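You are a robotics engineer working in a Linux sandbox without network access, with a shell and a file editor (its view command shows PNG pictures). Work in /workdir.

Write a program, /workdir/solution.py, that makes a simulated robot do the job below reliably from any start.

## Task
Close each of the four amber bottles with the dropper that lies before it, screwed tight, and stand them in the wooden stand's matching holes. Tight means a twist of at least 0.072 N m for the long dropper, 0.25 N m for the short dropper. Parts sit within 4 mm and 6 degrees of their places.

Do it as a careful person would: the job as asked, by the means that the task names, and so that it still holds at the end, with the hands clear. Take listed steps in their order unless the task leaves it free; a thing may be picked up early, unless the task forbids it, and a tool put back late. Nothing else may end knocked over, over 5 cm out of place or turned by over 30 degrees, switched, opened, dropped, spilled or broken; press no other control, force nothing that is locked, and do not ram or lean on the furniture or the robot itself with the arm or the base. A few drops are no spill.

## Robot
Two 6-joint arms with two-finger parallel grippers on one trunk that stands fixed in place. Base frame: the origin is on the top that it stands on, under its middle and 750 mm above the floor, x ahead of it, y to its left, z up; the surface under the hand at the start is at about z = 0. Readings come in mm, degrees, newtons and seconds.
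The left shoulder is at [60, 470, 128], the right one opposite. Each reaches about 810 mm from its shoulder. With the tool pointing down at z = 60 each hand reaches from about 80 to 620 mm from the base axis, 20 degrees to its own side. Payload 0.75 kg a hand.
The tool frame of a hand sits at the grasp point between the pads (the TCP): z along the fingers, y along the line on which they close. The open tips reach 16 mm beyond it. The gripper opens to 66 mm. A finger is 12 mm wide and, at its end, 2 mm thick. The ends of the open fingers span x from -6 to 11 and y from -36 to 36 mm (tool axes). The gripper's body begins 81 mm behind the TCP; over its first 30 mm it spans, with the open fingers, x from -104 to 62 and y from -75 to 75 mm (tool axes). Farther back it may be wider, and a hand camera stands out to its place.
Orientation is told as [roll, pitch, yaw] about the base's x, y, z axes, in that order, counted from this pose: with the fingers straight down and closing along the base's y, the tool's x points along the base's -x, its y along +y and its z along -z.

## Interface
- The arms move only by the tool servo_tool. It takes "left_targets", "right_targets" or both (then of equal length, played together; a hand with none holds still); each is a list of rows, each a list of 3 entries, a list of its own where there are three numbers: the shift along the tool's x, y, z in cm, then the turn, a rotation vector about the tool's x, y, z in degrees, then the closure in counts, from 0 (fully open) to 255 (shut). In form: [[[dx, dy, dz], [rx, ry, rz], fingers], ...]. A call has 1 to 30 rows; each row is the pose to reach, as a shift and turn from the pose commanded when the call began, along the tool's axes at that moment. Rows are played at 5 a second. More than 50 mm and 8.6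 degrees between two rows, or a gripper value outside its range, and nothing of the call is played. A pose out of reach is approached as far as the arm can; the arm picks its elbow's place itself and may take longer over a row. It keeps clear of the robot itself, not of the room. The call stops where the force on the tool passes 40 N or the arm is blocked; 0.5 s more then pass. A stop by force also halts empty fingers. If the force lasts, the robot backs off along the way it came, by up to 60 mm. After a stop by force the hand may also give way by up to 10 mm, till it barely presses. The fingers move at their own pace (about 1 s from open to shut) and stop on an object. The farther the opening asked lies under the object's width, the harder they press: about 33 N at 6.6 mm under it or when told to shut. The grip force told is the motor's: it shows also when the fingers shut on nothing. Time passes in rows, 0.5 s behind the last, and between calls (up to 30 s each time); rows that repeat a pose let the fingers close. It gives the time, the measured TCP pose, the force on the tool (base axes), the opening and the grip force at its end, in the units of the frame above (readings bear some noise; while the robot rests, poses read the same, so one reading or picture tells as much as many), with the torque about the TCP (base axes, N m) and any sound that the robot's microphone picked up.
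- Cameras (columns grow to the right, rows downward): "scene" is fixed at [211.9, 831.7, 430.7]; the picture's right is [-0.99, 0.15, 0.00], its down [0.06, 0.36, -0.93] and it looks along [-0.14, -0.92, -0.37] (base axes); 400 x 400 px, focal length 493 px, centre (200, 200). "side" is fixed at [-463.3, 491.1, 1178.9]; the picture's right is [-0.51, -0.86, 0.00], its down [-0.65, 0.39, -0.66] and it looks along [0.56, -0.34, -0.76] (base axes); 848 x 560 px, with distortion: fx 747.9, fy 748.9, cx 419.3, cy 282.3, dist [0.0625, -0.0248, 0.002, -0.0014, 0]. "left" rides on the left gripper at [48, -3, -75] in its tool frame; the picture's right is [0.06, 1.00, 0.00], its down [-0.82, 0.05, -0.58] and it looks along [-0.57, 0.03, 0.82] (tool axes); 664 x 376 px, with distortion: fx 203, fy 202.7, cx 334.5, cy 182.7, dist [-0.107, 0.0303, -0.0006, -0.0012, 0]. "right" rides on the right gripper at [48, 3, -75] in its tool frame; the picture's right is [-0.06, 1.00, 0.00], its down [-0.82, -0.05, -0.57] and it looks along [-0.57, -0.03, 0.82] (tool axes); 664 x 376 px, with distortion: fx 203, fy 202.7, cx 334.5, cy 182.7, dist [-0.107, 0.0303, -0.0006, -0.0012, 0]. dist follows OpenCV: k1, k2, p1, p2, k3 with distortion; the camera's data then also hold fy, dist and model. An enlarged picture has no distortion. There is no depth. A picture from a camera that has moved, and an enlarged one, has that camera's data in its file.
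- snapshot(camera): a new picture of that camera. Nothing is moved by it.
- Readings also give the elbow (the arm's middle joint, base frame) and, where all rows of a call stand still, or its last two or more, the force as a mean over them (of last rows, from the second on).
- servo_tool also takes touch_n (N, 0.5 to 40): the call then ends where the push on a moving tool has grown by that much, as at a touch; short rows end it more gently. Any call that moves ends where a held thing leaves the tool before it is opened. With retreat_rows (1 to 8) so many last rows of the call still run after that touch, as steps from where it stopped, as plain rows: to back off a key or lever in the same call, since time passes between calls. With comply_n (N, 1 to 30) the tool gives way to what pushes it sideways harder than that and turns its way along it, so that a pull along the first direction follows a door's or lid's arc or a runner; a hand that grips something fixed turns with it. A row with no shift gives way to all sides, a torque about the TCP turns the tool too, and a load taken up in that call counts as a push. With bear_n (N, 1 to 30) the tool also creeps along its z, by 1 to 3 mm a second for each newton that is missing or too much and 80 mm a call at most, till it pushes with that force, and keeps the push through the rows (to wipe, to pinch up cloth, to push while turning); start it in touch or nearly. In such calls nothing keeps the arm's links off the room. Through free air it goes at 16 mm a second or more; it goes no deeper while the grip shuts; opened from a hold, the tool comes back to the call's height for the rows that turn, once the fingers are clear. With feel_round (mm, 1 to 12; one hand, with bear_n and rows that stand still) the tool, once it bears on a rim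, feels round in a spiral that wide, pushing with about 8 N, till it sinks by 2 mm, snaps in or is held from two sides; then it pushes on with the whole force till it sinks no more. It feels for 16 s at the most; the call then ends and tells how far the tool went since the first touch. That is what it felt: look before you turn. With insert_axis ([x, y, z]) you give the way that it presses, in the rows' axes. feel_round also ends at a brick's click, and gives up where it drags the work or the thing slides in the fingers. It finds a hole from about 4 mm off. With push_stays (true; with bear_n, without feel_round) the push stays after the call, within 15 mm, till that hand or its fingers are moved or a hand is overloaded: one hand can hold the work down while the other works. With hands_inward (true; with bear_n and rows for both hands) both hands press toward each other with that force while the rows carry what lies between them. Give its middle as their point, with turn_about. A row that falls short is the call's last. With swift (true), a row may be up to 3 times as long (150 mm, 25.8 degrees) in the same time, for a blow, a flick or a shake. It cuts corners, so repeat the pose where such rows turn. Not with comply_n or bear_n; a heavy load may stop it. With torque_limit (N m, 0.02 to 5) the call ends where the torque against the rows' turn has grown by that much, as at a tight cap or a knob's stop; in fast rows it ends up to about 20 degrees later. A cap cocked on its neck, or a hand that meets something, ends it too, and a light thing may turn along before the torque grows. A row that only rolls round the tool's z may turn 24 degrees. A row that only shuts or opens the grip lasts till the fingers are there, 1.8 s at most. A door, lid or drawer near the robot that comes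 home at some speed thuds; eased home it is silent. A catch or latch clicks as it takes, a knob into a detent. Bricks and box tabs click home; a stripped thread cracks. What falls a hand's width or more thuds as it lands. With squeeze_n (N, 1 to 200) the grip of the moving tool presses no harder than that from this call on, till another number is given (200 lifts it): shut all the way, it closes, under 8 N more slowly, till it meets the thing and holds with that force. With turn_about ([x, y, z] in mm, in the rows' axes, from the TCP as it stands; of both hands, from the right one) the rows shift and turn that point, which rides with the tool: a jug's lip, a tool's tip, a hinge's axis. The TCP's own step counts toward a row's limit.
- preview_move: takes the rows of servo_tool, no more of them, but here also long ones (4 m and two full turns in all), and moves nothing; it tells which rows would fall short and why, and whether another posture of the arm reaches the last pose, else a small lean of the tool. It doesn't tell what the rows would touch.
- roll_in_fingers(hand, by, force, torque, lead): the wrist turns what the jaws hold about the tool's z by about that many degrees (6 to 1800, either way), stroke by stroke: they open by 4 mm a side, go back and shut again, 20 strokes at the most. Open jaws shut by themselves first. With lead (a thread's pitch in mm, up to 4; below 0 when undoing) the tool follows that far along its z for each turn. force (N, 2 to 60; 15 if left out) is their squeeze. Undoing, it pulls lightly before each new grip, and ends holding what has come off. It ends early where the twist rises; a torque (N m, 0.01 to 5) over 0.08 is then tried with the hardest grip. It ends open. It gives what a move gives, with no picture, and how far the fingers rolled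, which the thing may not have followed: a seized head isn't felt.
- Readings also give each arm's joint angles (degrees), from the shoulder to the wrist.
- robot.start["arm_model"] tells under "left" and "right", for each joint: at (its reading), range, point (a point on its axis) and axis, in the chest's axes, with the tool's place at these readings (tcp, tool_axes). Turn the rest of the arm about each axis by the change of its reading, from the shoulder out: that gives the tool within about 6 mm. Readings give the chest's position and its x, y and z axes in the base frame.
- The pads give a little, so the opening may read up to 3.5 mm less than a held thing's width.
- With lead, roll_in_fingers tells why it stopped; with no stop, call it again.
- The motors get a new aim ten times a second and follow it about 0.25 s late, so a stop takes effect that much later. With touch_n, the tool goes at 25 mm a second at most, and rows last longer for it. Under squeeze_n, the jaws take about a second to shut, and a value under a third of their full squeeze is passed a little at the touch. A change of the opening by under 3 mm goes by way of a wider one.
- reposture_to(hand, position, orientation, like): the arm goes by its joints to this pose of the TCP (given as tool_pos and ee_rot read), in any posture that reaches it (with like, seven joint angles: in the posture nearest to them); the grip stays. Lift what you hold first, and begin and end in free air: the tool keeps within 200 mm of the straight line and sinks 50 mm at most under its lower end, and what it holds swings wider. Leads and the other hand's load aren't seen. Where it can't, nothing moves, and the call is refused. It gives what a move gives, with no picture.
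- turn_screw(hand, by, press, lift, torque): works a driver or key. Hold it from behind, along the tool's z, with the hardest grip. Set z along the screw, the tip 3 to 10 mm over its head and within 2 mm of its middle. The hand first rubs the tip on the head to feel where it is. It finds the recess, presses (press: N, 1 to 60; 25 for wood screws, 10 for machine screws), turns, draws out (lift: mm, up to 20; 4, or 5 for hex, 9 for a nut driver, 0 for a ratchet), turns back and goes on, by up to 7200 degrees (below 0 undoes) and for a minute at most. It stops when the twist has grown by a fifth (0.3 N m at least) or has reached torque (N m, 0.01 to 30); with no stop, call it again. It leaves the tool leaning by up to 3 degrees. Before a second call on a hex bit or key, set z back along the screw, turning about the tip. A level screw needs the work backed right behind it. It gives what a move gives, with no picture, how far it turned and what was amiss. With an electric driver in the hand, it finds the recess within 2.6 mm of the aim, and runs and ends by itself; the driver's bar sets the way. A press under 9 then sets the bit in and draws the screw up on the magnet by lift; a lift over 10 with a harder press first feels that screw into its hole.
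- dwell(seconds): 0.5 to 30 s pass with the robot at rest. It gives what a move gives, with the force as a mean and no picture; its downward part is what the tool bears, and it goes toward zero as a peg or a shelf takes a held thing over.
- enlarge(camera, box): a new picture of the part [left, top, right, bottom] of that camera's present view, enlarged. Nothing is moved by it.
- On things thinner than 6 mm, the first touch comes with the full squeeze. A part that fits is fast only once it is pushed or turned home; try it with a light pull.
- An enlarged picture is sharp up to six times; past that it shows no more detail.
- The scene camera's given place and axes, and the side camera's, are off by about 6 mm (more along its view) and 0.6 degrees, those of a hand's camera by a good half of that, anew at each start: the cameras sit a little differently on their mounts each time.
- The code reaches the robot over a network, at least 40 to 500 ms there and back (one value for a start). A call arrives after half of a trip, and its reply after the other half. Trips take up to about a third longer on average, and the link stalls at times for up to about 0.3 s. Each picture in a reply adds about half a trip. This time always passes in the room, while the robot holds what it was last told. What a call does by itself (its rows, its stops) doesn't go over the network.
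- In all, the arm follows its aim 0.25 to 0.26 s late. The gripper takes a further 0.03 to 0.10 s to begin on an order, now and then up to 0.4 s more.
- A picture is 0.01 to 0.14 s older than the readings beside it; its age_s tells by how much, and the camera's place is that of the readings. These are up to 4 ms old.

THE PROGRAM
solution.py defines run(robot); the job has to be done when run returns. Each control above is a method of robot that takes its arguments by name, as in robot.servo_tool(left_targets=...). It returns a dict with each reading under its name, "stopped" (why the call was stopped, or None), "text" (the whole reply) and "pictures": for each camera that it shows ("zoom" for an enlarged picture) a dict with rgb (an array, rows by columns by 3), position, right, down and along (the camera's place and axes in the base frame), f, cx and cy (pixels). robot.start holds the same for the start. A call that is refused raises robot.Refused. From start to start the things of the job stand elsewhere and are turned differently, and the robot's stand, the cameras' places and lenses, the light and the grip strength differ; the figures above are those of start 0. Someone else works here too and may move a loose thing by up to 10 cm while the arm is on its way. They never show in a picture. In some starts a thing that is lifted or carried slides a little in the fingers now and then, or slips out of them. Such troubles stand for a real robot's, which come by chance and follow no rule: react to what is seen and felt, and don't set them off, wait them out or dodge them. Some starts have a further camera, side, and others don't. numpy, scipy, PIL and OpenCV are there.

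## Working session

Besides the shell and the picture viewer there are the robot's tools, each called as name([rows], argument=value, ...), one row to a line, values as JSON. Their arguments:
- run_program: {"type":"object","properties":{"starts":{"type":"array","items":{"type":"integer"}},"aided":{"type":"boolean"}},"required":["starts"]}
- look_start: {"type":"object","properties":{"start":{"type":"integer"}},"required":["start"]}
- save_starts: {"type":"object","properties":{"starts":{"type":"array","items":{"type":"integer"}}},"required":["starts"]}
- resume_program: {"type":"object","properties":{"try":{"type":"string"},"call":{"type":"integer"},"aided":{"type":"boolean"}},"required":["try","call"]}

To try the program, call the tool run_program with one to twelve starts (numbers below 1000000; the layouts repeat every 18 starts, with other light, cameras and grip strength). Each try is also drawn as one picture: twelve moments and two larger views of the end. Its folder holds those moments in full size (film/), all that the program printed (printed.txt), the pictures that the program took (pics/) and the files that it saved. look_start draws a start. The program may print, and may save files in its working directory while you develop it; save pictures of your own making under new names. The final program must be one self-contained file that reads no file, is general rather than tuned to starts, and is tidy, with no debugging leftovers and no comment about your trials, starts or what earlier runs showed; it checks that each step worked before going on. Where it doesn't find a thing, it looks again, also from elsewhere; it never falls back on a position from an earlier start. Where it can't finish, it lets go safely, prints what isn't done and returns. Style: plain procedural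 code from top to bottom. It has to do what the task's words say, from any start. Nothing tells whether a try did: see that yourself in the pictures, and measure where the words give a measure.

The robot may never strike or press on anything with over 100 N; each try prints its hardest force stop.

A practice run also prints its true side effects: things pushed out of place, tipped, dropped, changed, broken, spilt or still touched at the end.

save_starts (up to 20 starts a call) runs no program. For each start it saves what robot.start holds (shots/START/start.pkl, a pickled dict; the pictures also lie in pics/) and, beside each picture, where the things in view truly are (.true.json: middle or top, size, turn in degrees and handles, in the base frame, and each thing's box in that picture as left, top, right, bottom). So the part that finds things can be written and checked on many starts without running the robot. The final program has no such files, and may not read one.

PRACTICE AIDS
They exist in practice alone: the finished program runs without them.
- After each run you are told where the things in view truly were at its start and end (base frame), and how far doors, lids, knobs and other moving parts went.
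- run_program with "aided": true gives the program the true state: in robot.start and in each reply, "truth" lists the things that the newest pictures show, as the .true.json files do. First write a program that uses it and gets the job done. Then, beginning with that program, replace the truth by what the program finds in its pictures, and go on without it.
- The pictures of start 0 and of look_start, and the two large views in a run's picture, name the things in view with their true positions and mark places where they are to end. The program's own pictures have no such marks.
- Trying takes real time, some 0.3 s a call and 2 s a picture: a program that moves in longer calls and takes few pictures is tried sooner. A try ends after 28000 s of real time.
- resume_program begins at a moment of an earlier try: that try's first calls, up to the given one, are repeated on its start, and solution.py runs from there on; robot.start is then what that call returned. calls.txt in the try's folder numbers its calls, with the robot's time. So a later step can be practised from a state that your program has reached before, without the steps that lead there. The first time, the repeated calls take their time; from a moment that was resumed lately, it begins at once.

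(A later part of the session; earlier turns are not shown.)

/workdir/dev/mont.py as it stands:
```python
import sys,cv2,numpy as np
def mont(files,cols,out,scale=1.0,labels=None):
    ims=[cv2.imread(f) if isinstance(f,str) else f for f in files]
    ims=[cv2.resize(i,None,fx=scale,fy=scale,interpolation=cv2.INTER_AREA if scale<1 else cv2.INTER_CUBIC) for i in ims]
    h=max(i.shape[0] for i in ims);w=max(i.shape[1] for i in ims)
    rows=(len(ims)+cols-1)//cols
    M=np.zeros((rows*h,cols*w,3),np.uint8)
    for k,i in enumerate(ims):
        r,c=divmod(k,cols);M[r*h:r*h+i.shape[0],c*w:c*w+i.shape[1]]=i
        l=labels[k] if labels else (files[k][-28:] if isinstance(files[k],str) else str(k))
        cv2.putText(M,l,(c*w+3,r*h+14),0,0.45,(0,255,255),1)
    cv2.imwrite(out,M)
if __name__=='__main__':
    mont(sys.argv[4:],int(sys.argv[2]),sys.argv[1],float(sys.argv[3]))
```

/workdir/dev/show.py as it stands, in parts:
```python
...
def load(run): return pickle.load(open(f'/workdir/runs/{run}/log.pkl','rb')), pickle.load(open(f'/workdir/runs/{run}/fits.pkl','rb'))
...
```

```bash
cd /workdir; cat src/p3.py src/p4.py
```

```text
# ---------------------------------------------------------------- finding the things

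# Poses of the left hand (x, y, z, azimuth, pitch, roll); the right hand's are their mirror images.
PARK = (250, 400, 260, -20, 90, 0)
VIEWPOINTS = [(190, 380, 290, 20, 90, 0), (190, 150, 230, -120, 30, 180), (260, 280, 280, 70, 90, 0),
              (190, 50, 280, 0, 75, 0), (170, 160, 230, -20, 60, 0), (290, 30, 250, -175, 90, 0),
              (160, 260, 250, 20, 90, 180), (250, 220, 220, -120, 45, 0)]


def own_pose(arm, x, y, z, azimuth, pitch, roll):
    return frame([x, y * arm.sign, z], pointing(azimuth * arm.sign, pitch, roll * arm.sign))


def park(arm):
    travel(arm, own_pose(arm, *PARK))


def get_ready(robot):
    start = robot.start
    world.robot, world.things, world.stand, world.far_edge = robot, [], None, 400
    world.arms = [SimpleNamespace(name=name, sign=sign, offset=np.zeros(6), fitted=np.zeros(12),
                                  side=np.zeros(6), grip=0, load=None) for name, sign in (('left', 1), ('right', -1))]
    for arm in world.arms:
        arm.shoulder = np.add(start['chest position'], start['arm_model'][arm.name]['point'][1])
    note(start)
    for arm in world.arms:
        picture = start['pictures'][arm.name]
        arm.mount = arm.rough_mount = arm.told_mount = inv(tool(arm)) @ camera_frame(picture)
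        arm.lens = np.array([[picture['f'], 0, picture['cx']],
                             [0, picture.get('fy', picture['f']), picture['cy']], [0, 0, 1]])
        arm.distortion = np.array(picture.get('dist', np.zeros(5)), float)
        arm.size = np.array(picture['rgb'].shape[1::-1])
        swing(arm, own_pose(arm, *PARK))


def learn_table(arm, views):
    """Notes how the bare table looks to this camera."""
    def usual(name):
        values = []
        for view in views:
            rows, columns = np.mgrid[:view.bright.shape[0] // 2:8, :view.bright.shape[1]:8].reshape(2, -1)
            places = np.array([on_level(view, spot, 0) for spot in np.c_[columns, rows]])
            bare = (np.abs(places[:, 0] - 240) < 130) & (np.abs(places[:, 1] - 120) < 300)
            values.append(getattr(view, name)[rows[bare], columns[bare]])
        return np.median(np.concatenate(values))

    arm.table_bright, arm.table_amber, arm.table_red = usual('bright'), usual('amber'), usual('red')


def survey():
    """Looks over the table from many sides; calibrates both arms on the bottles and caps seen."""
    marks = []
    for arm in world.arms:
        views, tips = [], []
        for i, viewpoint in enumerate(VIEWPOINTS):
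            swing(arm, own_pose(arm, *viewpoint))
            views.append(look(arm, WIDE))
            if i in (2, 5, 6):
                tips.append(look(arm, FINGERTIPS))
        swing(arm, own_pose(arm, *PARK))
        locate_camera(arm, tips)
        learn_table(arm, views)
        arm.views = views
    waiting = [view for arm in world.arms for view in arm.views]
    for view in waiting:
        view.count = len(blobs(view))
    for view in sorted(waiting, key=lambda view: (-view.arm.sign, -view.count)):
        view.pose = forward(view.arm, view.read + view.arm.offset) @ view.arm.mount
        match(blobs(view), marks)
        if any(len(mark.blobs) > 1 for mark in marks):
            adjust([mark for mark in marks if len(mark.blobs) > 1])
    return marks


def standing(place):
    return frame([place[0], place[1], 0])


def lying(place, azimuth):
    """The pose of a cap with its middle at a place and its stem along an azimuth; its x points up."""
    axes = turn(azimuth * Z) @ turn(-90 * Y)
    return frame([place[0], place[1], radius_of('cap')], axes) @ frame(-16 * Z)


def middle_of(thing):
    return carry(thing.pose, (16 if thing.kind == 'cap' else height_of(thing.kind) / 2) * Z)


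def nearer_arm(place):
    return min(world.arms, key=lambda arm: norm(place - arm.shoulder))


def other(arm):
    return world.arms[arm is world.arms[0]]


def go_see(arm, place):
    """Takes a hand to where its camera has a place on the table in clear view."""
    for pitch in (70, 80, 90, 100, 110, 60, 50, 40):
        axes = pointing(bearing(place - arm.shoulder), pitch)
        pose = frame(place - axes[:, 2] * (210 - place[2]) / -axes[2, 2], axes)
        if within_reach(arm, pose, 5) and norm((carry(pose, -HAND * Z) - arm.shoulder)[:2]) > 170:
            break
    travel(arm, pose)


def find_lying(view, place):
    """The pose of the cap that lies near a place, whichever way it points, and how well it fits."""
    scored = [(slide_onto(view, 'cap', lying(place, azimuth), 20)[1], azimuth) for azimuth in range(0, 360, 15)]
    azimuth = max(scored)[1]
    return max((fit_shape(view, 'cap', lying(place, way), [2, 10, 10, 10, 2], span=20)
                for way in (azimuth, azimuth + 180)), key=lambda fit: fit[1])


def inspect(arm, family, place):
    """Looks closely at what may be a bottle or a dropper. None if it is neither."""
    go_see(arm, place)
    if family == 'cap':
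        pose, share = find_lying(look_at(arm, [place], 42), place)
        thing = SimpleNamespace(kind='cap', pose=pose, on_table=True)
        if share > 0.5:
            view = look_at(arm, carry(pose, [[0, 0, 0], [0, 0, -LONG_STEM]]), 15)
            thing.longish = stem_contrast(view, pose, SHORT_STEM + 8, LONG_STEM - 10)
            dbg('stem', 1000 * thing.longish, 1000 * stem_contrast(view, pose, 5, 25))
    else:
        kinds = ('large',) if family == 'large' else ('slim', 'squat')
        view = look_at(arm, carry(standing(place), [[0, 0, 0], [0, 0, height_of(kinds[0])]]), 38)
        fits = [fit_shape(view, kind, standing(place), [10, 10, 1.5, 0.3, 0.3], span=25) for kind in kinds]
        (pose, share), kind = max(zip(fits, kinds), key=lambda pair: pair[0][1])
        thing = SimpleNamespace(kind=kind, pose=pose, on_table=True, dropper=None, slimmish=fits[0][1] - fits[-1][1])
        dbg('slimmish', thing.slimmish)
    dbg('inspect', arm.name, family, place, middle_of(thing), share, check(thing))
    return thing if share > 0.45 else None


def find_things():
    """Finds the bottles and droppers and pairs them in the order in which they stand in their row."""
    found = {'large': [], 'small': [], 'cap': []}
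    wanted = {'large': 1, 'small': 3, 'cap': 4}
    for _ in range(3):
        marks = survey()
        while True:
            due = [mark for family in wanted for mark in sorted(
                (mark for mark in marks if mark.family == family and all(
                    norm((mark.place - middle_of(thing))[:2]) > 30 for thing in found[family])),
                key=lambda mark: -len(mark.blobs))[:wanted[family] - len(found[family])]]
            if not due:
                break
            mark = max(due, key=lambda mark: mark.place[1])
            marks = [rest for rest in marks if rest is not mark]
            arm = nearer_arm(mark.place)
            park(other(arm))
            thing = inspect(arm, mark.family, mark.place)
            if thing and all(norm(middle_of(thing) - middle_of(known)) > 15 for known in found[mark.family]):
                found[mark.family].append(thing)
                world.things.append(thing)
        for arm in world.arms:
            park(arm)
        if all(len(found[family]) == wanted[family] for family in wanted):
            break
    else:
        raise Trouble('not all bottles and droppers were found')
    world.far_edge = max([380] + [middle_of(thing)[0] + 45 for thing in world.things])
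    slim = max(found['small'], key=lambda thing: thing.slimmish)
    long = max(found['cap'], key=lambda thing: thing.longish)
    for thing in found['small']:
        thing.kind = 'slim' if thing is slim else 'squat'
    for thing in found['cap']:
        thing.stem = LONG_STEM if thing is long else SHORT_STEM
    bottles = found['large'] + sorted(found['small'], key=lambda thing: (thing is not slim, -thing.pose[1, 3]))
    droppers = sorted(found['cap'], key=lambda thing: (thing is not long, -middle_of(thing)[1]))
    return list(zip(bottles, droppers))


def find_stand(arm):
    """Finds the wooden stand on the arm's own side of the table."""
    for x, y, z in ((330, 300, 280), (280, 180, 280), (330, 420, 280), (220, 300, 280)):
        travel(arm, own_pose(arm, x, y, z, 0, 90, 0))
        view = look(arm, WIDE)
        pose = place_stand(view, tool(arm)[:3, 3])
        if pose is not None:
            pose, length = fit_stand(look_at(arm, carry(pose, [-STAND, STAND]), 15), pose)
            dbg('stand', pose[:3, 3], bearing(pose[:3, 0]), length)
            if length > 300:
                world.stand = pose
                return
    raise Trouble('the stand was not found')


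# ---------------------------------------------------------------- keeping clear

def hand_points(arm, opening):
    """Points on the gripper and on what it holds, in the tool frame."""
    points = [[x * (4.7 + 0.17 * back), side * (opening / 2 + out * (3 + 0.53 * back)), TIPS - back]
              for back in (0, 10, 20, 35, 50, 65, 80) for x in (-1, 1) for side in (-1, 1) for out in (0, 1)]
    for xs, ys, zs in (((-22, 22), range(-75, 76, 25), (-81, -105)), ((36, 62), (-15, 15), (-60, -90)),
                       ((-104, -65), (-21, 21), (-105, -145)), ((-30, 30), (-35, 35), (-150, -HAND))):
        points += [[x, y, z] for x in xs for y in ys for z in zs]
    if arm.load and arm.load.kind == 'cap':
        points += list(carry(arm.hold, [-arm.load.stem * Z, height_of('cap') * Z]))
    elif arm.load:
        points += list(carry(arm.hold, radius_of(arm.load.kind) * np.array([X, Y, -X, -Y])))
    return np.array(points)


def posts(skip=None):
    """What stands on the table, as upright cylinders: x, y, radius and top."""
    found = [[0, 0, 58, 70], [-15, 0, 40, 900]] + [[*arm.shoulder[:2], 85, 170] for arm in world.arms]
    for thing in world.things:
        if thing is skip or not thing.on_table:
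            continue
        if thing.kind == 'cap':
            found += [[*carry(thing.pose, along * Z)[:2], 11, 21] for along in (8, 22, 35)]
            found += [[*carry(thing.pose, -along * Z)[:2], 4, 14] for along in range(5, int(LONG_STEM), 8)
                      if along < getattr(thing, 'stem', 0)]
        else:
            top = thing.pose[2, 3] + height_of(thing.kind) + (30 if thing.dropper else 0)
            found.append([*thing.pose[:2, 3], radius_of(thing.kind), top])
    return np.array(found)


def clearance(arm, poses, opening, skip=None):
    """How near the hand comes to the things, to the other hand and to the cluttered back of the table."""
    points = np.vstack([carry(pose, hand_points(arm, opening)) for pose in poses])
    cylinders = posts(skip)
    beside = norm(points[:, None, :2] - cylinders[:, :2], axis=2) - cylinders[:, 2]
    nearest = np.maximum(beside, points[:, 2:] - cylinders[:, 3]).min()
    left = points[points[:, 1] > -90]
    for behind, height in ((0, 130), (15, 185), (65, 300)):
        nearest = np.maximum(world.far_edge + behind - left[:, 0], left[:, 2] - height).min(initial=nearest)
    mate = carry(tool(other(arm)), hand_points(other(arm), other(arm).width))
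    return min(nearest, norm(points[::3, None] - mate, axis=2).min() - 15)


def travel(arm, pose):
    """Moves through free air, by way of a high pose near the shoulder if the direct way is not clear."""
    start, end = arm.read + arm.offset, joints_for(arm, pose)
    if np.abs(end - start).max() < 1.5:
        return
    routes = [[start, end]] + [[start] + [np.r_[q[0], -4, 84, q[3:]] for q in vias] + [end]
                               for vias in ([(start + end) / 2], [start, end])]
    gaps = []
    for route in routes:
        path = [q for a, b in zip(route, route[1:]) for q in np.linspace(a, b, 12)]
        gaps.append(min(clearance(arm, [forward(arm, q) for q in path[1:-1]], arm.width), 15))
        if gaps[-1] == 15:
            break
    if gaps[0] < 15: dbg('travel', arm.name, np.array(gaps), start, end)
    swing(arm, *[forward(arm, q) for q in routes[int(np.argmax(gaps))][1:]])


# ---------------------------------------------------------------- picking up and putting down

def grasp_pose(thing, azimuth, lean):
    """The tool's pose for pinching a thing from above: a bottle's neck or cap, or a dropper's collar."""
    if thing.kind == 'cap':
        point, azimuth = carry(thing.pose, COLLAR / 2 * Z), bearing(-thing.pose[:3, 2])
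        depth = (8.2 - 4.7 * np.sin(np.radians(lean))) / np.cos(np.radians(lean))
    else:
        point, depth = carry(thing.pose, (height_of(thing.kind) - (3.5 if thing.dropper else 6.5)) * Z), 6
    return frame(point, pointing(azimuth, 90 - lean)) @ frame((depth - TIPS) * Z)


def lift_for(thing):
    """How far a thing must be raised to pass over the others."""
    return 25 + max([60] + [height_of(rest.kind) + (30 if rest.dropper else 0) for rest in world.things
                            if rest is not thing and rest.on_table and rest.kind != 'cap' and rest.pose[2, 3] < 4])


def plan_grasp(arm, thing):
    """The azimuth and lean that leave the most room round the hand, with that room; None if out of reach."""
    best, outward = None, bearing(thing.pose[:3, 3] - arm.shoulder)
    for swerve in [0] if thing.kind == 'cap' else range(-150, 151, 15):
        for lean in (0, 10, 20, 30):
            pose = grasp_pose(thing, outward + swerve, lean)
            if within_reach(arm, pose, 3) and within_reach(arm, raised(pose, lift_for(thing) + 10), 3):
                room = clearance(arm, [pose], PINCH_OPENING, skip=thing)
                merit = min(room, 18) - 0.15 * lean - 0.01 * abs(swerve)
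                if best is None or merit > best.merit:
                    best = SimpleNamespace(azimuth=outward + swerve, lean=lean, room=room, merit=merit)
    return best


def sight(arm, thing):
    """Takes a thing's pose anew from a close picture. False if it is not where it was."""
    ends = carry(thing.pose, [[0, 0, 0], [0, 0, height_of(thing.kind)]])
    view = look_at(arm, ends, radius_of(thing.kind) + 12)
    if thing.kind == 'cap':
        pose, share = fit_shape(view, 'cap', thing.pose, [2, 6, 6, 6, 1.5], span=12)
    else:
        pose, share = fit_shape(view, thing.kind, standing(thing.pose[:3, 3]), [6, 6, 2, 0.3, 0.3], span=12)
    dbg('sight', thing.kind, share, pose[:3, 3] - thing.pose[:3, 3], check(thing, pose))
    if share > 0.35:
        thing.pose = pose
    return share > 0.35


def centred(hold, height):
    """A round thing's pose in the tool frame after flat fingers have closed on it at a height on its axis."""
    axis = unit(hold[:3, 2] * [1, 0, 1])
    return frame(carry(hold, height * Z) * [1, 0, 1], np.c_[np.cross(Y, axis), Y, axis]) @ frame(-height * Z)


def check_grip(arm):
    if arm.width < 8:
        lost, arm.load = arm.load, None
        raise Trouble(f'the {arm.name} hand lost the {lost.kind}')


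PINCH_OPENING = 38


def pick(arm, thing):
    """Picks a thing up from the table and lifts it over the others."""
    plan = plan_grasp(arm, thing)
    dbg('pick', arm.name, thing.kind, vars(plan))
    grasp = grasp_pose(thing, plan.azimuth, plan.lean)
    travel(arm, raised(grasp, lift_for(thing)))
    fingers(arm, OPEN if thing.kind != 'cap' else PINCH_OPENING)
    back = frame(np.zeros(3) if thing.kind == 'cap' else max(30 - 1.5 * plan.lean, 0) * unit(grasp[:3, 0] * [1, 1, 0]))
    glide(arm, back @ raised(grasp, 55 if thing.kind == 'cap' else 45))
    if not sight(arm, thing):
        raise Trouble('not seen')
    grasp = grasp_pose(thing, plan.azimuth, plan.lean)
    fingers(arm, PINCH_OPENING)
    glide(arm, raised(grasp, 24))
    settle(arm, raised(grasp, 24), 1.5)
    look(arm, FINGERTIPS)
    glide(arm, raised(grasp, 0.3), stride=10)
    settle(arm, grasp)
    dbg('at grasp', (inv(grasp) @ tool(arm))[:3, 3])
    fingers(arm, 0)
    height = COLLAR / 2 if thing.kind == 'cap' else height_of(thing.kind) - 6
    arm.load, arm.hold, thing.on_table = thing, centred(inv(tool(arm)) @ thing.pose, height), False
    dbg('gripped', arm.width)
    check_grip(arm)
    glide(arm, raised(grasp, lift_for(thing)), stride=20)
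    look(arm, [180, 30, 490, 330])
    dbg('lifted', arm.width, check(thing, held(arm)))
    check_grip(arm)


def held(arm):
    return tool(arm) @ arm.hold


def upright(arm, place, height, azimuth):
    """The tool pose that holds the load upright with its point at `height` on a place."""
    lean = np.degrees(np.arctan2(-arm.hold[0, 2], -arm.hold[2, 2]))
    return frame(place, pointing(azimuth, 90 - lean)) @ frame(-carry(arm.hold, height * Z))


def let_go(arm, opening=PINCH_OPENING):
    fingers(arm, opening)
    arm.load = None


def set_down(arm):
    """Stands the held bottle on a free spot that both hands reach."""
    bottle, cylinders = arm.load, posts()
    spots = [np.array([x, y, 0]) for x in range(150, 311, 20) for y in range(-60, 41, 20)
             if all(norm([x, y] - mate.shoulder[:2]) < 530 for mate in world.arms)]
    spot = max(spots, key=lambda spot: min((norm(cylinders[:, :2] - spot[:2], axis=1) - cylinders[:, 2]).min(), 80)
               - norm(spot - [220, -10, 0]) / 20)
    pose = upright(arm, spot, 0, bearing(spot - arm.shoulder))
    travel(arm, raised(pose, lift_for(bottle)))
    check_grip(arm)
    glide(arm, raised(pose, 12))
    glide(arm, raised(pose, -4), stride=6)
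    dbg('set down', held(arm)[:3, 3] - spot)
    bottle.pose, bottle.on_table = standing(held(arm)[:3, 3]), True
    let_go(arm)
    glide(arm, raised(pose, 70), stride=20)
```

```bash
cd /workdir; cat src/p5.py dev/wrap.py; cat dev/show.py dev/replay.py
```

```text
# ---------------------------------------------------------------- closing a bottle

LIP_HEIGHT = 200
BELOW_LIP = {'large': 43, 'slim': 39, 'squat': 39}
WAIT = (255, 210, 210, -92, 0, 0)


def station(worker):
    """Where a bottle's lip is while it is being closed."""
    return np.array([250, 50 * worker.sign, LIP_HEIGHT])


def side_grasp(holder, kind, pose):
    """The holder's pose round the body of a bottle."""
    axis, level = pose[:3, 2], pointing(WAIT[3] * holder.sign, 0)[:, 2]
    ahead = unit(level - axis * (level @ axis))
    return frame(carry(pose, (height_of(kind) - BELOW_LIP[kind]) * Z), np.c_[-axis, np.cross(ahead, -axis), ahead])


def facing(arm, pose):
    """The same pose of a round thing, turned about its axis so that its y is the tool's."""
    across = unit(np.cross(tool(arm)[:3, 1], pose[:3, 2]))
    return frame(pose[:3, 3], np.c_[across, np.cross(pose[:3, 2], across), pose[:3, 2]])


def sight_bottle(arm, kind, guess, spread, span=0):
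    view = look_at(arm, carry(guess, [[0, 0, 0], [0, 0, height_of(kind)]]), radius_of(kind) + 4 + span)
    pose, share = fit_shape(view, kind, facing(arm, guess), spread, span=span)
    dbg('bottle', arm.name, share, pose[:3, 3] - guess[:3, 3], angle_between(pose[:3, 2], guess[:3, 2]), check(SimpleNamespace(kind=kind), pose))
    return pose, share


def hand_over(worker, holder):
    """The holder takes the bottle's body from the side while the worker holds its neck."""
    bottle = worker.load
    kind, lip = bottle.kind, station(worker)
    travel(holder, own_pose(holder, *WAIT))
    travel(worker, upright(worker, lip, height_of(kind), bearing(lip - worker.shoulder)))
    check_grip(worker)
    pose = held(worker)
    for back in (70, 35):
        glide(holder, side_grasp(holder, kind, pose) @ frame(-back * Z))
        pose, share = sight_bottle(holder, kind, pose, [4, 5, 5, 3, 3], span=10)
    grasp = side_grasp(holder, kind, pose)
    glide(holder, grasp, stride=15)
    settle(holder, grasp)
    world.mismatch = held(worker)[:3, 3] - pose[:3, 3]
    fingers(holder, 0)
    holder.load, holder.hold = bottle, centred(inv(tool(holder)) @ pose, height_of(kind) - BELOW_LIP[kind])
    dbg('holder', holder.width, world.mismatch)
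    check_grip(holder)
    let_go(worker)
    glide(worker, raised(tool(worker), 40))
    sight_bottle(holder, kind, held(holder), [2, 0.5, 2, 1, 2])
    glide(holder, own_pose(holder, *WAIT))
    check_grip(holder)


def over_neck(worker, bottle_pose, kind, gap):
    """The worker's pose that holds the dropper on the bottle's axis, its collar `gap` over the lip."""
    axis, level = bottle_pose[:3, 2], pointing(-45 * worker.sign, 0, 180)[:, 1]
    across = unit(np.cross(level, axis))
    cap = frame(carry(bottle_pose, (height_of(kind) + gap) * Z), np.c_[across, np.cross(axis, across), axis])
    return cap @ inv(worker.hold)


def insert(worker, holder):
    """Lowers the dropper's stem into the bottle and leaves its cap resting on the neck."""
    bottle, dropper = holder.load, worker.load
    kind, stem = bottle.kind, dropper.stem
    home = frame(station(worker) - height_of(kind) * Z)
    travel(worker, own_pose(worker, 250, 150, 260, -45, 90, 0))
    travel(worker, over_neck(worker, home, kind, stem + 30))
    glide(holder, side_grasp(holder, kind, home))
    check_grip(worker)
    check_grip(holder)
    pose, share = sight_bottle(holder, kind, held(holder), [2, 0.5, 2, 1, 2])
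    holder.hold = inv(tool(holder)) @ pose
    glide(worker, over_neck(worker, pose, kind, stem + 12))
    seen, share = sight_bottle(worker, kind, pose, [3, 3, 3, 1, 1], span=8)
    for gap in (stem + 6, stem - 6, 4, -3):
        goal = over_neck(worker, seen, kind, gap)
        glide(worker, goal, stride=10)
        if gap > 0:
            settle(worker, goal)
        ends = carry(held(worker), [[0, 0, 15], [0, 0, -gap - 15]])
        look_at(worker, ends, 14)
        dbg('gap', gap, (inv(goal) @ tool(worker))[:3, 3], check(dropper, held(worker)))
        look_at(holder, ends, 14)
    let_go(worker)
    bottle.dropper = dropper
    glide(worker, tool(worker) @ frame(-40 * Z), stride=15)
    look_at(holder, ends, 14)
    dbg('released', truth('dropper'))


def screw(worker, holder):
    """Turns the cap down from above till it is tight."""
    bottle = holder.load
    kind = bottle.kind
    pose = frame(world.mismatch) @ held(holder)
    cap = pose @ frame((height_of(kind) - 6) * Z)
    azimuth = bearing(cap[:3, 3] - worker.shoulder)

    def over_cap(cap, azimuth):
        axis, level = cap[:3, 2], pointing(azimuth)[:, 1]
        across = unit(np.cross(level, -axis))
        return frame(carry(cap, (3 + TIPS) * Z), np.c_[across, np.cross(-axis, across), -axis])

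    glide(worker, raised(tool(worker), 60))
    glide(worker, raised(over_cap(cap, (180 - 45) * worker.sign), 50))
    swing(worker, raised(over_cap(cap, azimuth), 45))
    view = look_at(worker, carry(cap, [[0, 0, 0], [0, 0, 41]]), 22)
    seen, share = fit_shape(view, 'cap', cap, [3, 3, 3, 1.5, 1.5], span=8)
    dbg('cap', share, seen[:3, 3] - cap[:3, 3], angle_between(seen[:3, 2], cap[:3, 2]), check(bottle.dropper, seen))
    grasp = over_cap(frame(seen[:3, 3], cap[:3, :3]), azimuth)
    glide(worker, grasp, stride=12)
    settle(worker, grasp)
    ends = carry(held(holder), [[0, 0, height_of(kind) - 20], [0, 0, height_of(kind) + 20]])
    look_at(holder, ends, 14)
    for _ in range(3):
        reply = note(world.robot.roll_in_fingers(hand=worker.name, by=720, force=15, lead=3, torque=0.1 if kind == 'large' else 0.3))
        dbg('roll', reply['text'][:500], reply['stopped'])
        look_at(holder, ends, 14)
        dbg('after', (inv(grasp) @ tool(worker))[:3, 3], turn_of((inv(grasp) @ tool(worker))[:3, :3]), [t for t in truth('dropper') if t['centre'][2] > 100])
        if reply['stopped'] or 'twist' in reply['text']:
            break
    worker.side = np.zeros(6)
    fingers(worker, 0)
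    lip = seen @ frame(6 * Z)
    worker.load, worker.hold = bottle, centred(inv(tool(worker)) @ frame(lip[:3, 3], pose[:3, :3]) @ frame(-height_of(kind) * Z), height_of(kind))
    dbg('taken', worker.width)
    check_grip(worker)
    let_go(holder, OPEN)
    glide(holder, tool(holder) @ frame(-60 * Z), stride=20)
    sight_bottle(holder, kind, frame(-world.mismatch) @ held(worker), [3, 3, 3, 2, 2], span=6)
    look_at(worker, carry(held(worker), [[0, 0, 0], [0, 0, height_of(kind)]]), 25)
    glide(holder, own_pose(holder, *WAIT))


def put_in_stand(arm, hole):
    """Stands the held bottle in a hole of the stand."""
    bottle = arm.load

    def in_hole():
        return upright(arm, carry(world.stand, [HOLES[hole][1], 0, HOLE_FLOOR]), 0, bearing(world.stand[:3, 0]))

    travel(arm, raised(in_hole(), 160 if hole else 90))
    check_grip(arm)
    glide(arm, raised(in_hole(), 70))
    centre = carry(world.stand, [HOLES[hole][1], 0, STAND[2]])
    pose, length = fit_stand(look_at(arm, [centre], 60), world.stand)
    dbg('stand', pose[:3, 3] - world.stand[:3, 3], length)
    world.stand = pose
    glide(arm, raised(in_hole(), 24), stride=15)
    settle(arm, raised(in_hole(), 24))
    look_at(arm, [centre], 40)
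    dbg('over hole', check(bottle, held(arm)))
    glide(arm, raised(in_hole(), -4), stride=6)
    dbg('in hole', (inv(in_hole()) @ tool(arm))[:3, 3])
    bottle.pose, bottle.on_table = frame(carry(world.stand, [HOLES[hole][1], 0, HOLE_FLOOR])), True
    let_go(arm)
    glide(arm, raised(in_hole(), 100 if hole else 60), stride=20)
    look_at(arm, [centre], 60)
    dbg('stood', check(bottle))


def choose_worker(bottle, dropper):
    """The right hand if it can pick up both parts, since it also serves the stand; else the dropper's."""
    left, right = world.arms
    plans = {arm.name: [plan_grasp(arm, thing) for thing in (bottle, dropper)] for arm in world.arms}

    def merit(arm):
        on_bottle, on_dropper = plans[arm.name]
        if on_dropper is None:
            return -1000
        return min(on_dropper.merit, on_bottle.merit if on_bottle else 0, 12) + 3 * (arm is right)

    return max(world.arms, key=merit)


def run(robot):
    get_ready(robot)
    pairs = find_things()
    left, right = world.arms
    find_stand(right)
    for hole, (bottle, dropper) in enumerate(pairs):
        dbg('=====', hole, bottle.kind)
        worker = choose_worker(bottle, dropper)
        holder = other(worker)
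        if plan_grasp(worker, bottle) is None:
            park(worker)
            pick(holder, bottle)
            set_down(holder)
        travel(holder, own_pose(holder, *WAIT))
        pick(worker, bottle)
        hand_over(worker, holder)
        pick(worker, dropper)
        insert(worker, holder)
        screw(worker, holder)
        if worker is left:
            set_down(left)
            park(left)
            park(right)
            pick(right, bottle)
        put_in_stand(right, hole)
        if hole == 1: break


# ======== DEV WRAPPER (not part of the final program) ========
import pickle as _pk, os as _os, json as _js, glob as _gl, time as _tm, traceback as _tb
class _Proxy:
    def __init__(s, robot, old=None, upto=0, folder=None):
        s._r = robot; s.Refused = getattr(robot, 'Refused', Exception); s.log = []; s.old = old; s.upto = upto
        s.start = old[0][2] if old else robot.start
        s.log.append(('start', {}, s.start))
    def __getattr__(s, name):
        def call(**kw):
            n = len(s.log)
            if s.old and n <= s.upto:
                if s.old[n][0] != name: raise SystemExit(f'replay mismatch at {n}: {s.old[n][0]} vs {name}')
                s.log.append(s.old[n]); r = dict(s.old[n][2])
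                if 'pictures' in r: r['pictures'] = {k: dict(p, rgb=cv2.imdecode(p['rgb'], 1)) for k, p in r['pictures'].items()}
                return r
            if s._r is None: raise SystemExit('end of replay')
            r = getattr(s._r, name)(**kw)
            c = {k: v for k, v in r.items() if k != 'pictures'}
            if r.get('pictures'): c['pictures'] = {k: dict(p, rgb=cv2.imencode('.png', p['rgb'])[1]) for k, p in r['pictures'].items()}
            s.log.append((name, kw, c))
            if name == 'servo_tool' and r['stopped']: dbg('STOP', r['stopped'])
            return r
        return call
_D = dict(file=None, t0=_tm.time())
def dbg(*a):
    p = _D['proxy']; clock = next((e[2]['clock'] for e in p.log[::-1] if 'clock' in e[2]), 0)
    with np.printoptions(precision=1, suppress=True, linewidth=200):
        print(f'[{len(p.log)-1} {clock:.0f}s]', *[round(x, 2) if isinstance(x, float) else x for x in a], file=_D['file'], flush=True)
def truth(word):
    p = _D['proxy']
    for e in p.log[::-1]:
        if e[2].get('truth') is not None: return [t for t in e[2]['truth'] if word in t['name']]
    return []
_fit0 = fit_shape
def fit_shape(view, kind, guess, spread, pivot=None, span=0):
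    pose, share = _fit0(view, kind, guess, spread, pivot, span)
    pts = contour(kind, (inv(pose) @ view.pose)[:3, 3])[0]
    _D.setdefault('fits', []).append((view.n, kind, pixels(view, carry(pose, pts)), share))
    return pose, share
_look0 = look
def look(arm, box):
    v = _look0(arm, box); v.n = len(_D['proxy'].log) - 1; return v
def view_of(n):
    p = _D['proxy']; name, kw, r = p.old[n]; pic = dict(r['pictures']['zoom']); pic['rgb'] = cv2.imdecode(pic['rgb'], 1)
    keep = world.robot; world.robot = SimpleNamespace(enlarge=lambda **k: dict(pictures=dict(zoom=pic)))
    v = _look0(world.arms[kw['camera'] == 'right'], kw['box']); world.robot = keep; v.n = n; v.rgb = pic['rgb']; return v
def all_truth(word):
    p = _D['proxy']; return list({tuple(t['centre']): t for e in (p.old or p.log) for t in e[2].get('truth') or [] if word in t['name']}.values())
def check(thing, pose=None):
    pose = thing.pose if pose is None else pose; cap = thing.kind == 'cap'
    T = [t for t in truth('dropper') if ('bottle' in t['name']) != cap]
    if not T: return ''
    def mid(t): return carry(pose, ((41.6 - t['size'][2] / 2) if cap else t['size'][2] / 2) * Z)
    t = min(T, key=lambda t: norm(mid(t) - t['centre'])); e = mid(t) - t['centre']
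    return f"<{t['name'][:5]} err {e.round(1)} tilt {angle_between(pose[:3, 2], Z):.1f}/{t['tilt']}" + (f" az {bearing(-pose[:3, 2]):.1f}/{(t['yaw'] + 270) % 360 - 180}>" if cap and t['tilt'] > 45 else '>')
_run0 = run
def run(robot):
    old, upto = None, 0
    if _RESUME: old, upto = _pk.load(open(f'/workdir/runs/{_RESUME[0]}/log.pkl', 'rb')), _RESUME[1]
    _D['proxy'] = p = _Proxy(robot, old, upto); _D['file'] = open('dbg.txt', 'w') if robot else None
    try: _run0(p)
    except Exception: dbg(_tb.format_exc()); print(_tb.format_exc()[-600:])
    finally:
        if robot: _pk.dump(p.log, open('log.pkl', 'wb')); _pk.dump(_D.get('fits', []), open('fits.pkl', 'wb')); dbg('real', _tm.time() - _D['t0'])
# show.py RUN n1,n2,.. [cols] [scale]  -> pics/m1.png with fitted contours ; RUN:n also allowed
import sys,pickle,cv2,numpy as np,functools; sys.path.insert(0,'/workdir/dev')
from mont import mont
@functools.cache
def load(run): return pickle.load(open(f'/workdir/runs/{run}/log.pkl','rb')), pickle.load(open(f'/workdir/runs/{run}/fits.pkl','rb'))
def pic(run,n,fits=None):
    log,F=load(run); p=list(log[n][2]['pictures'].values())[0]
    im=np.ascontiguousarray((255*(cv2.imdecode(p['rgb'],1)[...,::-1]/255.)**.6).astype('uint8')); lab=f'{run[-7:]} {n} {log[n][1]["camera"]}'
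    for m,k,uv,sh in (F if fits is None else fits):
        if m==n:
            lab+=f' {k} {sh:.2f}'
            for u in uv[::2]: cv2.circle(im,tuple(np.clip(u+.5,-1e4,1e4).astype(int).tolist()),1,(0,255,0) if k!='cap' else (255,0,255),-1)
    return im,lab
if __name__=='__main__':
    run=sys.argv[1]; items=[]
    for t in sys.argv[2].split(','):
        if ':' in t: run,t=t.split(':')
        a,_,b=t.partition('-')
        items+=[pic(run,n) for n in range(max(1,int(a)),min(int(b or a)+1,len(load(run)[0]))) if load(run)[0][n][2].get('pictures')]
    mont([i[0] for i in items],int(sys.argv[3]) if len(sys.argv)>3 else 3,'/workdir/pics/m1.png',float(sys.argv[4]) if len(sys.argv)>4 else .7,[i[1] for i in items])
# replay.py RUN [upto] : runs the built solution.py on a recorded log, offline
import sys,pickle
src=open('/workdir/solution.py').read(); G={'__name__':'sol'}; exec(compile(src,'solution.py','exec'),G)
n=len(pickle.load(open(f'/workdir/runs/{sys.argv[1]}/log.pkl','rb')))-1
G['_RESUME']=(sys.argv[1],int(sys.argv[2]) if len(sys.argv)>2 else n)
try: G['run'](None)
except SystemExit as e: print(e)
pickle.dump(G['_D'].get('fits',[]),open(f'/workdir/runs/{sys.argv[1]}/fits.pkl','wb'))
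```

```bash
cd /workdir; sed -n '/=====/,$p' runs/008_start0/dbg.txt | cut -c1-700
```

```text
[122 218s] ===== 0 large
[124 227s] pick left large {'azimuth': np.float64(-89.80693141258196), 'lean': 0, 'room': np.float64(73.71908099147353), 'merit': 18.0}
[128 232s] sight large 0.98 [ 0.3 -1.1 -0.1] <large err [-3.2 -1.7 -0.2] tilt 0.8/0>
[136 242s] at grasp [ 0.   0.1 -0.6]
[137 244s] gripped 16.5
[139 246s] lifted 16.5 <large err [-1.2 -2.1  0.4] tilt 0.6/0>
[142 251s] bottle right 0.73 [-2.8  2.7  2.9] 1.38 <large err [-4.1  3.2  1.4] tilt 0.9/0>
[144 253s] bottle right 0.56 [ 0.  -0.6  1.6] 1.27 <large err [-4.   3.8  2.9] tilt 2.0/0>
[151 263s] holder 38.0 [ 3.  -2.9 -4.1]
[154 265s] bottle right 0.45 [ 1.1 -1.9  2.1] 1.48 <large err [-4.5  3.4  4.9] tilt 3.2/0>
[155 269s] pick left cap {'azimuth': np.float64(-69.35383219196757), 'lean': 0, 'room': np.float64(41.72799245514821), 'merit': 18.0}
[159 274s] sight cap 0.78 [ 4.9  2.9 -2. ] <long  err [ 0.3  0.3 -4.2] tilt 89.7/85 az 7.1/10.0>
[165 281s] STOP stopped in row 2 (left hand): the force on the tool passed its limit at 47 N (the readings are from after the stop); the commanded pose is now the measured one
[167 284s] STOP stopped in row 3 (left hand): the force on the tool passed its limit at 53 N (the readings are from after the stop); the commanded pose is now the measured one
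[169 286s] STOP stopped in row 3 (left hand): the force on the tool passed its limit at 41 N (the readings are from after the stop); the commanded pose is now the measured one
[169 286s] at grasp [-0.2 -1.4 -4.5]
[170 288s] gripped 19.5
[172 290s] lifted 19.5 <long  err [ 1.9  0.8 -4. ] tilt 89.8/85 az 7.3/10.0>
[177 304s] bottle right 0.42 [ 1.4 -2.3  2.9] 1.7 <large err [-3.8  2.8  5.1] tilt 2.5/1>
[179 306s] bottle left 0.59 [ 1.5  0.8 -3.5] 2.7 <large err [-1.9  1.1  1.6] tilt 0.3/1>
[182 309s] gap 93.5 [-1.   1.1  0.4] <long  err [ 2.2 -1.4 -4.3] tilt 0.5/5>
[190 317s] gap 81.5 [-1.7  0.4  0.1] <long  err [ 1.4 -2.5 -5. ] tilt 0.6/5>
[197 325s] gap 4 [-0.3  1.1 -0.2] <long  err [ 1.2 -1.9 -5.1] tilt 0.6/5>
[200 327s] gap -3 [-1.   0.9  0.3] <long  err [ 0.8 -2.7 -4.8] tilt 0.6/5>
[204 330s] released [{'name': 'large dropper bottle', 'centre': [258.0, 47.0, 133.0], 'size': [42.0, 42.0, 111.0], 'yaw': -152.0, 'tilt': 1, 'foot_top_z': [77.0, 189.0]}, {'name': 'slim dropper bottle', 'centre': [284.0, 280.0, 29.0], 'size': [25.0, 25.0, 58.0], 'yaw': -142.0, 'tilt': 0, 'foot_top_z': [0.0, 58.0]}, {'name': 'squat dropper bottle', 'centre': [217.0, 357.0, 28.0], 'size': [28.0, 28.0, 56.0], 'yaw': -135.0, 'tilt': 0, 'foot_top_z': [0.0, 57.0]}, {'name': 'squat dropper bottle', 'centre': [132.0, 9.0, 28.0], 'size': [28.0, 28.0, 56.0], 'yaw': 111.0, 'tilt': 0, 'foot_top_z': [0.0, 57.0]}, {'name': 'long dropper', 'centre': [258.0, 47.0, 154.0], 'size': [21.0, 21.0, 129.0], 'yaw':
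[209 342s] cap 0.8 [ 1.3 -2.4 -0.1] 1.2 <long  err [-0.7 -0.9  7.7] tilt 1.4/1>
[212 412s] roll clock: 412.4
left_tool_pos: [260.4, 42.1, 207.1]
left_ee_rot: [3.4, 2.0, 145.4]
left_contact_force: [-1.9, 3.6, -1.5]
left_mean force: [-2.47, 5.04, -1.59]
left_torque: [0.06, -0.03, 0.0]
left_gripper_width: 66.0
left_grasp_force: 0.1
left_joint angles: [64.1, 20.6, 0.0, 65.9, 2.0, 90.0, -150.6]
left_elbow: [133.0, 323.8, 386.9]
right_tool_pos: [259.7, 50.6, 142.5]
right_ee_rot: [60.0, -85.4, 30.6]
right_contact_force: [0.1, -0.5, -1.8]
right_mean force: [0.05, -0.73, -1.32]
right_torque: [0.04, None
[213 412s] after [-5.8  1.9 -0.4] [ -0.4   0.6 156.5] [{'name': 'large dropper bottle', 'centre': [260.0, 47.0, 131.0], 'size': [42.0, 42.0, 111.0], 'yaw': -153.0, 'tilt': 2, 'foot_top_z': [74.0, 187.0]}, {'name': 'long dropper', 'centre': [260.0, 46.0, 148.0], 'size': [21.0, 21.0, 129.0], 'yaw': 34.0, 'tilt': 2, 'foot_top_z': [83.0, 213.0]}]
[214 446s] roll clock: 445.5
left_tool_pos: [263.6, 42.6, 200.2]
left_ee_rot: [3.8, 1.2, 165.1]
left_contact_force: [2.0, -5.1, 2.3]
left_mean force: [2.64, -5.44, 3.1]
left_torque: [0.21, 0.14, 0.0]
left_gripper_width: 0.0
left_grasp_force: 25.6
left_joint angles: [63.8, 20.5, 0.0, 67.3, 1.6, 88.5, -131.1]
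left_elbow: [129.3, 324.2, 388.8]
right_tool_pos: [249.8, 53.8, 141.0]
right_ee_rot: [52.2, -85.9, 39.6]
right_contact_force: [0.3, 0.6, -0.3]
right_mean force: [-0.41, 0.24, -0.11]
right_torque: [-0.1, 0.01 the grip shut on nothing
[215 446s] after [-6.3  5.1  6.5] [ -1.    0.8 136.8] [{'name': 'large dropper bottle', 'centre': [251.0, 49.0, 129.0], 'size': [42.0, 42.0, 111.0], 'yaw': -153.0, 'tilt': 1, 'foot_top_z': [74.0, 185.0]}, {'name': 'long dropper', 'centre': [251.0, 49.0, 147.0], 'size': [21.0, 21.0, 129.0], 'yaw': 3.0, 'tilt': 1, 'foot_top_z': [82.0, 211.0]}]
[216 447s] taken 0.0
[216 447s] Traceback (most recent call last):
  File "solution.py", line 1224, in run
    try: _run0(p)
         ~~~~~^^^
  File "solution.py", line 1153, in run
    screw(worker, holder)
    ~~~~~^^^^^^^^^^^^^^^^
  File "solution.py", line 1086, in screw
    check_grip(worker)
    ~~~~~~~~~~^^^^^^^^
  File "solution.py", line 885, in check_grip
    raise Trouble(f'the {arm.name} hand lost the {lost.kind}')
<run_path>.Trouble: the left hand lost the large

[216 447s] real 844.24
```

```bash
cd /workdir; sed -n '/=====/,$p' runs/008_start4/dbg.txt | cut -c1-420; echo; sed -n '/released/,$p' runs/008_start16/dbg.txt | cut -c1-300
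```

```text
[70 123s] ===== 0 large
[72 132s] pick left large {'azimuth': np.float64(-43.703349267747754), 'lean': 0, 'room': np.float64(23.594164460568635), 'merit': 18.0}
[76 137s] sight large 0.8 [-0.6  0.2  0.8] <large err [3.3 2.1 0.1] tilt 0.3/0>
[82 145s] at grasp [-0.4 -0.2 -0.5]
[83 147s] gripped 16.3
[85 149s] lifted 16.3 <large err [2.6 1.8 0.1] tilt 1.1/1>
[88 154s] bottle right 0.77 [1.1 0.2 1.8] 0.38 <large err [6.6 3.6 3.6] tilt 0.4/1>
[90 156s] bottle right 0.56 [ 0.1 -3.3  0.3] 2.09 <large err [6.7 2.3 3.9] tilt 1.7/1>
[95 164s] holder 38.1 [-0.8  2.  -1.6]
[98 167s] bottle right 0.4 [-0.5 -0.4  2.7] 0.49 <large err [6.6 3.5 6.6] tilt 2.0/1>
[99 171s] pick left cap {'azimuth': np.float64(-68.2943673701643), 'lean': 0, 'room': np.float64(8.056147830253678), 'merit': np.float64(8.056147830253678)}
[103 177s] sight cap 0.73 [ 3.1 -1.9 -2. ] <long  err [ 5.3 -0.6 -4.8] tilt 88.8/85 az -46.9/-45.0>
[108 183s] STOP stopped in row 2 (left hand): the force on the tool passed its limit at 62 N (the readings are from after the stop); the commanded pose is now the measured one
[110 185s] STOP stopped in row 2 (left hand): the force on the tool passed its limit at 53 N (the readings are from after the stop); the commanded pose is now the measured one
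[111 187s] STOP stopped in row 3 (left hand): the force on the tool passed its limit at 40 N (the readings are from after the stop); the commanded pose is now the measured one
[112 189s] STOP stopped in row 3 (left hand): the force on the tool passed its limit at 40 N (the readings are from after the stop); the commanded pose is now the measured one
[112 189s] at grasp [-1.2 -0.9 -4. ]
[113 190s] gripped 19.7
[115 192s] lifted 19.7 <long  err [ 5.5  0.2 -5.5] tilt 88.3/84 az -47.0/-46.0>
[120 206s] bottle right 0.38 [-0.7 -0.8  2.4] 0.39 <large err [6.1 3.1 5.6] tilt 1.3/1>
[122 208s] bottle left 0.58 [ 0.4  3.7 -4.2] 2.37 <large err [5.7 3.7 1.3] tilt 1.3/1>
[129 216s] gap 93.5 [-0.9  0.7  0.2] <long  err [ 8.3  0.2 -3.6] tilt 1.6/4>
[135 222s] gap 81.5 [0.5 0.1 0.2] <long  err [ 8.9  0.6 -3.1] tilt 1.5/5>
[139 227s] gap 4 [-0.5  0.   0.5] <long  err [ 8.5 -0.  -3.6] tilt 1.7/5>
[142 229s] gap -3 [ 1.2  0.6 -0.3] <long  err [ 8.5 -0.3 -3.8] tilt 1.1/5>
[146 232s] released [{'name': 'large dropper bottle', 'centre': [244.0, 50.0, 132.0], 'size': [42.0, 42.0, 111.0], 'yaw': 19.0, 'tilt': 1, 'foot_top_z': [76.0, 188.0]}, {'name': 'slim dropper bottle', 'centre': [189.0, 127.0, 29.0], 'size': [25.0, 25.0, 58.0], 'yaw': -69.0, 'tilt': 0, 'foot_top_z': [0.0, 58.0]}, {'name': 'squat dropper bottle', 'centre': [203.0, -61.0, 28.0], 'size': [28.0, 28.0, 56.0], 'yaw': -29.0,
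[151 245s] cap 0.9 [-1.1 -5.  -0.8] 9.73 <long  err [5.3 0.9 2.3] tilt 10.5/12>
[159 286s] roll clock: 286.3
left_tool_pos: [244.2, 51.4, 206.8]
left_ee_rot: [1.5, -0.5, 148.4]
left_contact_force: [0.4, -0.2, -0.1]
left_torque: [-0.11, -0.03, 0.0]
left_gripper_width: 19.5
left_grasp_force: 15.9
left_joint angles: [65.6, 19.4, 0.0, 67.6, 1.5, 92.4, -145.9]
left_elbow: [122.2, 323.9, 390.9]
right_tool_pos: [254.8, 49.3, 160.9]
right_ee_rot: [-119.5, -85.7, -148.4]
right_contact_force: [-0.2, 1.0, -1.4]
right_torque: [-0.02, -0.03, -0.06]
right_gripper_width: 37.5
right_grasp_force: 33.2
righ the arm has no room for the strokes
[160 286s] after [ 0.1  1.9 -1.8] [  0.3   0.9 148.3] [{'name': 'large dropper bottle', 'centre': [246.0, 49.0, 131.0], 'size': [42.0, 42.0, 111.0], 'yaw': 19.0, 'tilt': 1, 'foot_top_z': [75.0, 187.0]}, {'name': 'long dropper', 'centre': [246.0, 49.0, 150.0], 'size': [21.0, 21.0, 129.0], 'yaw': -120.0, 'tilt': 1, 'foot_top_z': [85.0, 215.0]}]
[161 288s] taken 19.2
[164 291s] bottle right 0.6 [ 2.1  0.5 -2.2] 0.77 <large err [6.8 2.2 4.2] tilt 1.6/1>
[169 303s] set down [ 0.3 -3.1  5. ]
[174 318s] pick right large {'azimuth': np.float64(63.736898211089716), 'lean': 0, 'room': np.float64(60.50874398399344), 'merit': 18.0}
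[178 325s] sight large 0.3 [-1.4  7.6 -2.1] <large err [ 8.6  6.3 -2.6] tilt 0.3/0>
[178 325s] Traceback (most recent call last):
  File "solution.py", line 1224, in run
    try: _run0(p)
         ~~~~~^^^
  File "solution.py", line 1158, in run
    pick(right, bottle)
    ~~~~^^^^^^^^^^^^^^^
  File "solution.py", line 901, in pick
    raise Trouble('not seen')
<run_path>.Trouble: not seen

[178 325s] real 619.79

[153 223s] released [{'name': 'large dropper bottle', 'centre': [254.0, 49.0, 134.0], 'size': [42.0, 42.0, 111.0], 'yaw': -153.0, 'tilt': 2, 'foot_top_z': [77.0, 191.0]}, {'name': 'slim dropper bottle', 'centre': [297.0, 55.0, 29.0], 'size': [25.0, 25.0, 58.0], 'yaw': -173.0, 'tilt': 0, 'foot_top_z'
[158 234s] cap 0.86 [-0.5 -4.8  0.3] 9.9 <long  err [1.4 0.6 2.2] tilt 10.5/11>
[162 288s] roll clock: 287.7
left_tool_pos: [251.5, 49.9, 238.0]
left_ee_rot: [-0.5, -1.3, -141.2]
left_contact_force: [-0.7, 4.0, -3.8]
left_torque: [-0.21, -0.01, -0.01]
left_gripper_width: 65.6
left_grasp_force: 0.0
left_joint angles: [64.9, 21.9, 0.0, 57.8, 1.3, 100.5, -76.1]
left_elbow: [129.6, 316.4, 382.8]
right_tool_pos: [268.0, 48.7, 157.5]
right_ee_rot: [116.6, -87.1, -26.4]
right_contact_force: [0.2, -0.1, -0.4]
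right_torque: [-0.16, -0.05, -0.01]
right_gripper_width: 38.1
right_grasp_force: 33.2
rig the force on the tool changed by as much as was asked; the commanded pose is now the measured one
[163 288s] after [  1.7   2.5 -30.3] [-0.3  0.3 75.5] [{'name': 'large dropper bottle', 'centre': [255.0, 49.0, 132.0], 'size': [42.0, 42.0, 111.0], 'yaw': -153.0, 'tilt': 2, 'foot_top_z': [76.0, 189.0]}, {'name': 'long dropper', 'centre': [255.0, 48.0, 153.0], 'size': [21.0, 21.0, 129.0], 'yaw': -9
[164 290s] taken 0.0
[164 290s] Traceback (most recent call last):
  File "solution.py", line 1224, in run
    try: _run0(p)
         ~~~~~^^^
  File "solution.py", line 1153, in run
    screw(worker, holder)
    ~~~~~^^^^^^^^^^^^^^^^
  File "solution.py", line 1086, in screw
    check_grip(worker)
    ~~~~~~~~~~^^^^^^^^
  File "solution.py", line 885, in check_grip
    raise Trouble(f'the {arm.name} hand lost the {lost.kind}')
<run_path>.Trouble: the left hand lost the large

[164 290s] real 594.79
```

```bash
cd /workdir; cat > /tmp/a.py <<'E'
import pickle
for run in ('008_start0','008_start4','008_start16'):
    log=pickle.load(open(f'runs/{run}/log.pkl','rb'))
    for n,(name,kw,r) in enumerate(log):
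        if name=='roll_in_fingers':
            t=r['text'].split('\n')
            print(run,n,[l for l in t if not l.startswith(('left_','right_','chest','clock'))], [k for k in r if not k.startswith(('left_','right_'))])
E
python3 /tmp/a.py; python3 dev/show.py 008_start0 177-215 4 0.55
```

```text
008_start0 212 ['stops so far: 3, the hardest at 53 N', 'fingers rolled: 401.0', 'strokes: 7'] ['stopped', 'text', 'clock', 'chest position', 'chest axes', 'stops so far', 'fingers rolled', 'strokes', 'truth']
008_start0 214 ['stops so far: 3, the hardest at 53 N', 'fingers rolled: 39.0', 'strokes: 1', 'stopped: the grip shut on nothing'] ['stopped', 'text', 'clock', 'chest position', 'chest axes', 'stops so far', 'fingers rolled', 'strokes', 'truth']
008_start4 159 ['stops so far: 4, the hardest at 62 N', 'fingers rolled: 183.0', 'strokes: 5', 'stopped: the arm has no room for the strokes'] ['stopped', 'text', 'clock', 'chest position', 'chest axes', 'stops so far', 'fingers rolled', 'strokes', 'truth']
008_start16 162 ['stops so far: 3, the hardest at 51 N', 'stopped: the force on the tool changed by as much as was asked; the commanded pose is now the measured one', 'fingers rolled: 156.0', 'strokes: 3'] ['stopped', 'text', 'clock', 'chest position', 'chest axes', 'stops so far', 'fingers rolled', 'strokes', 'truth']
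```

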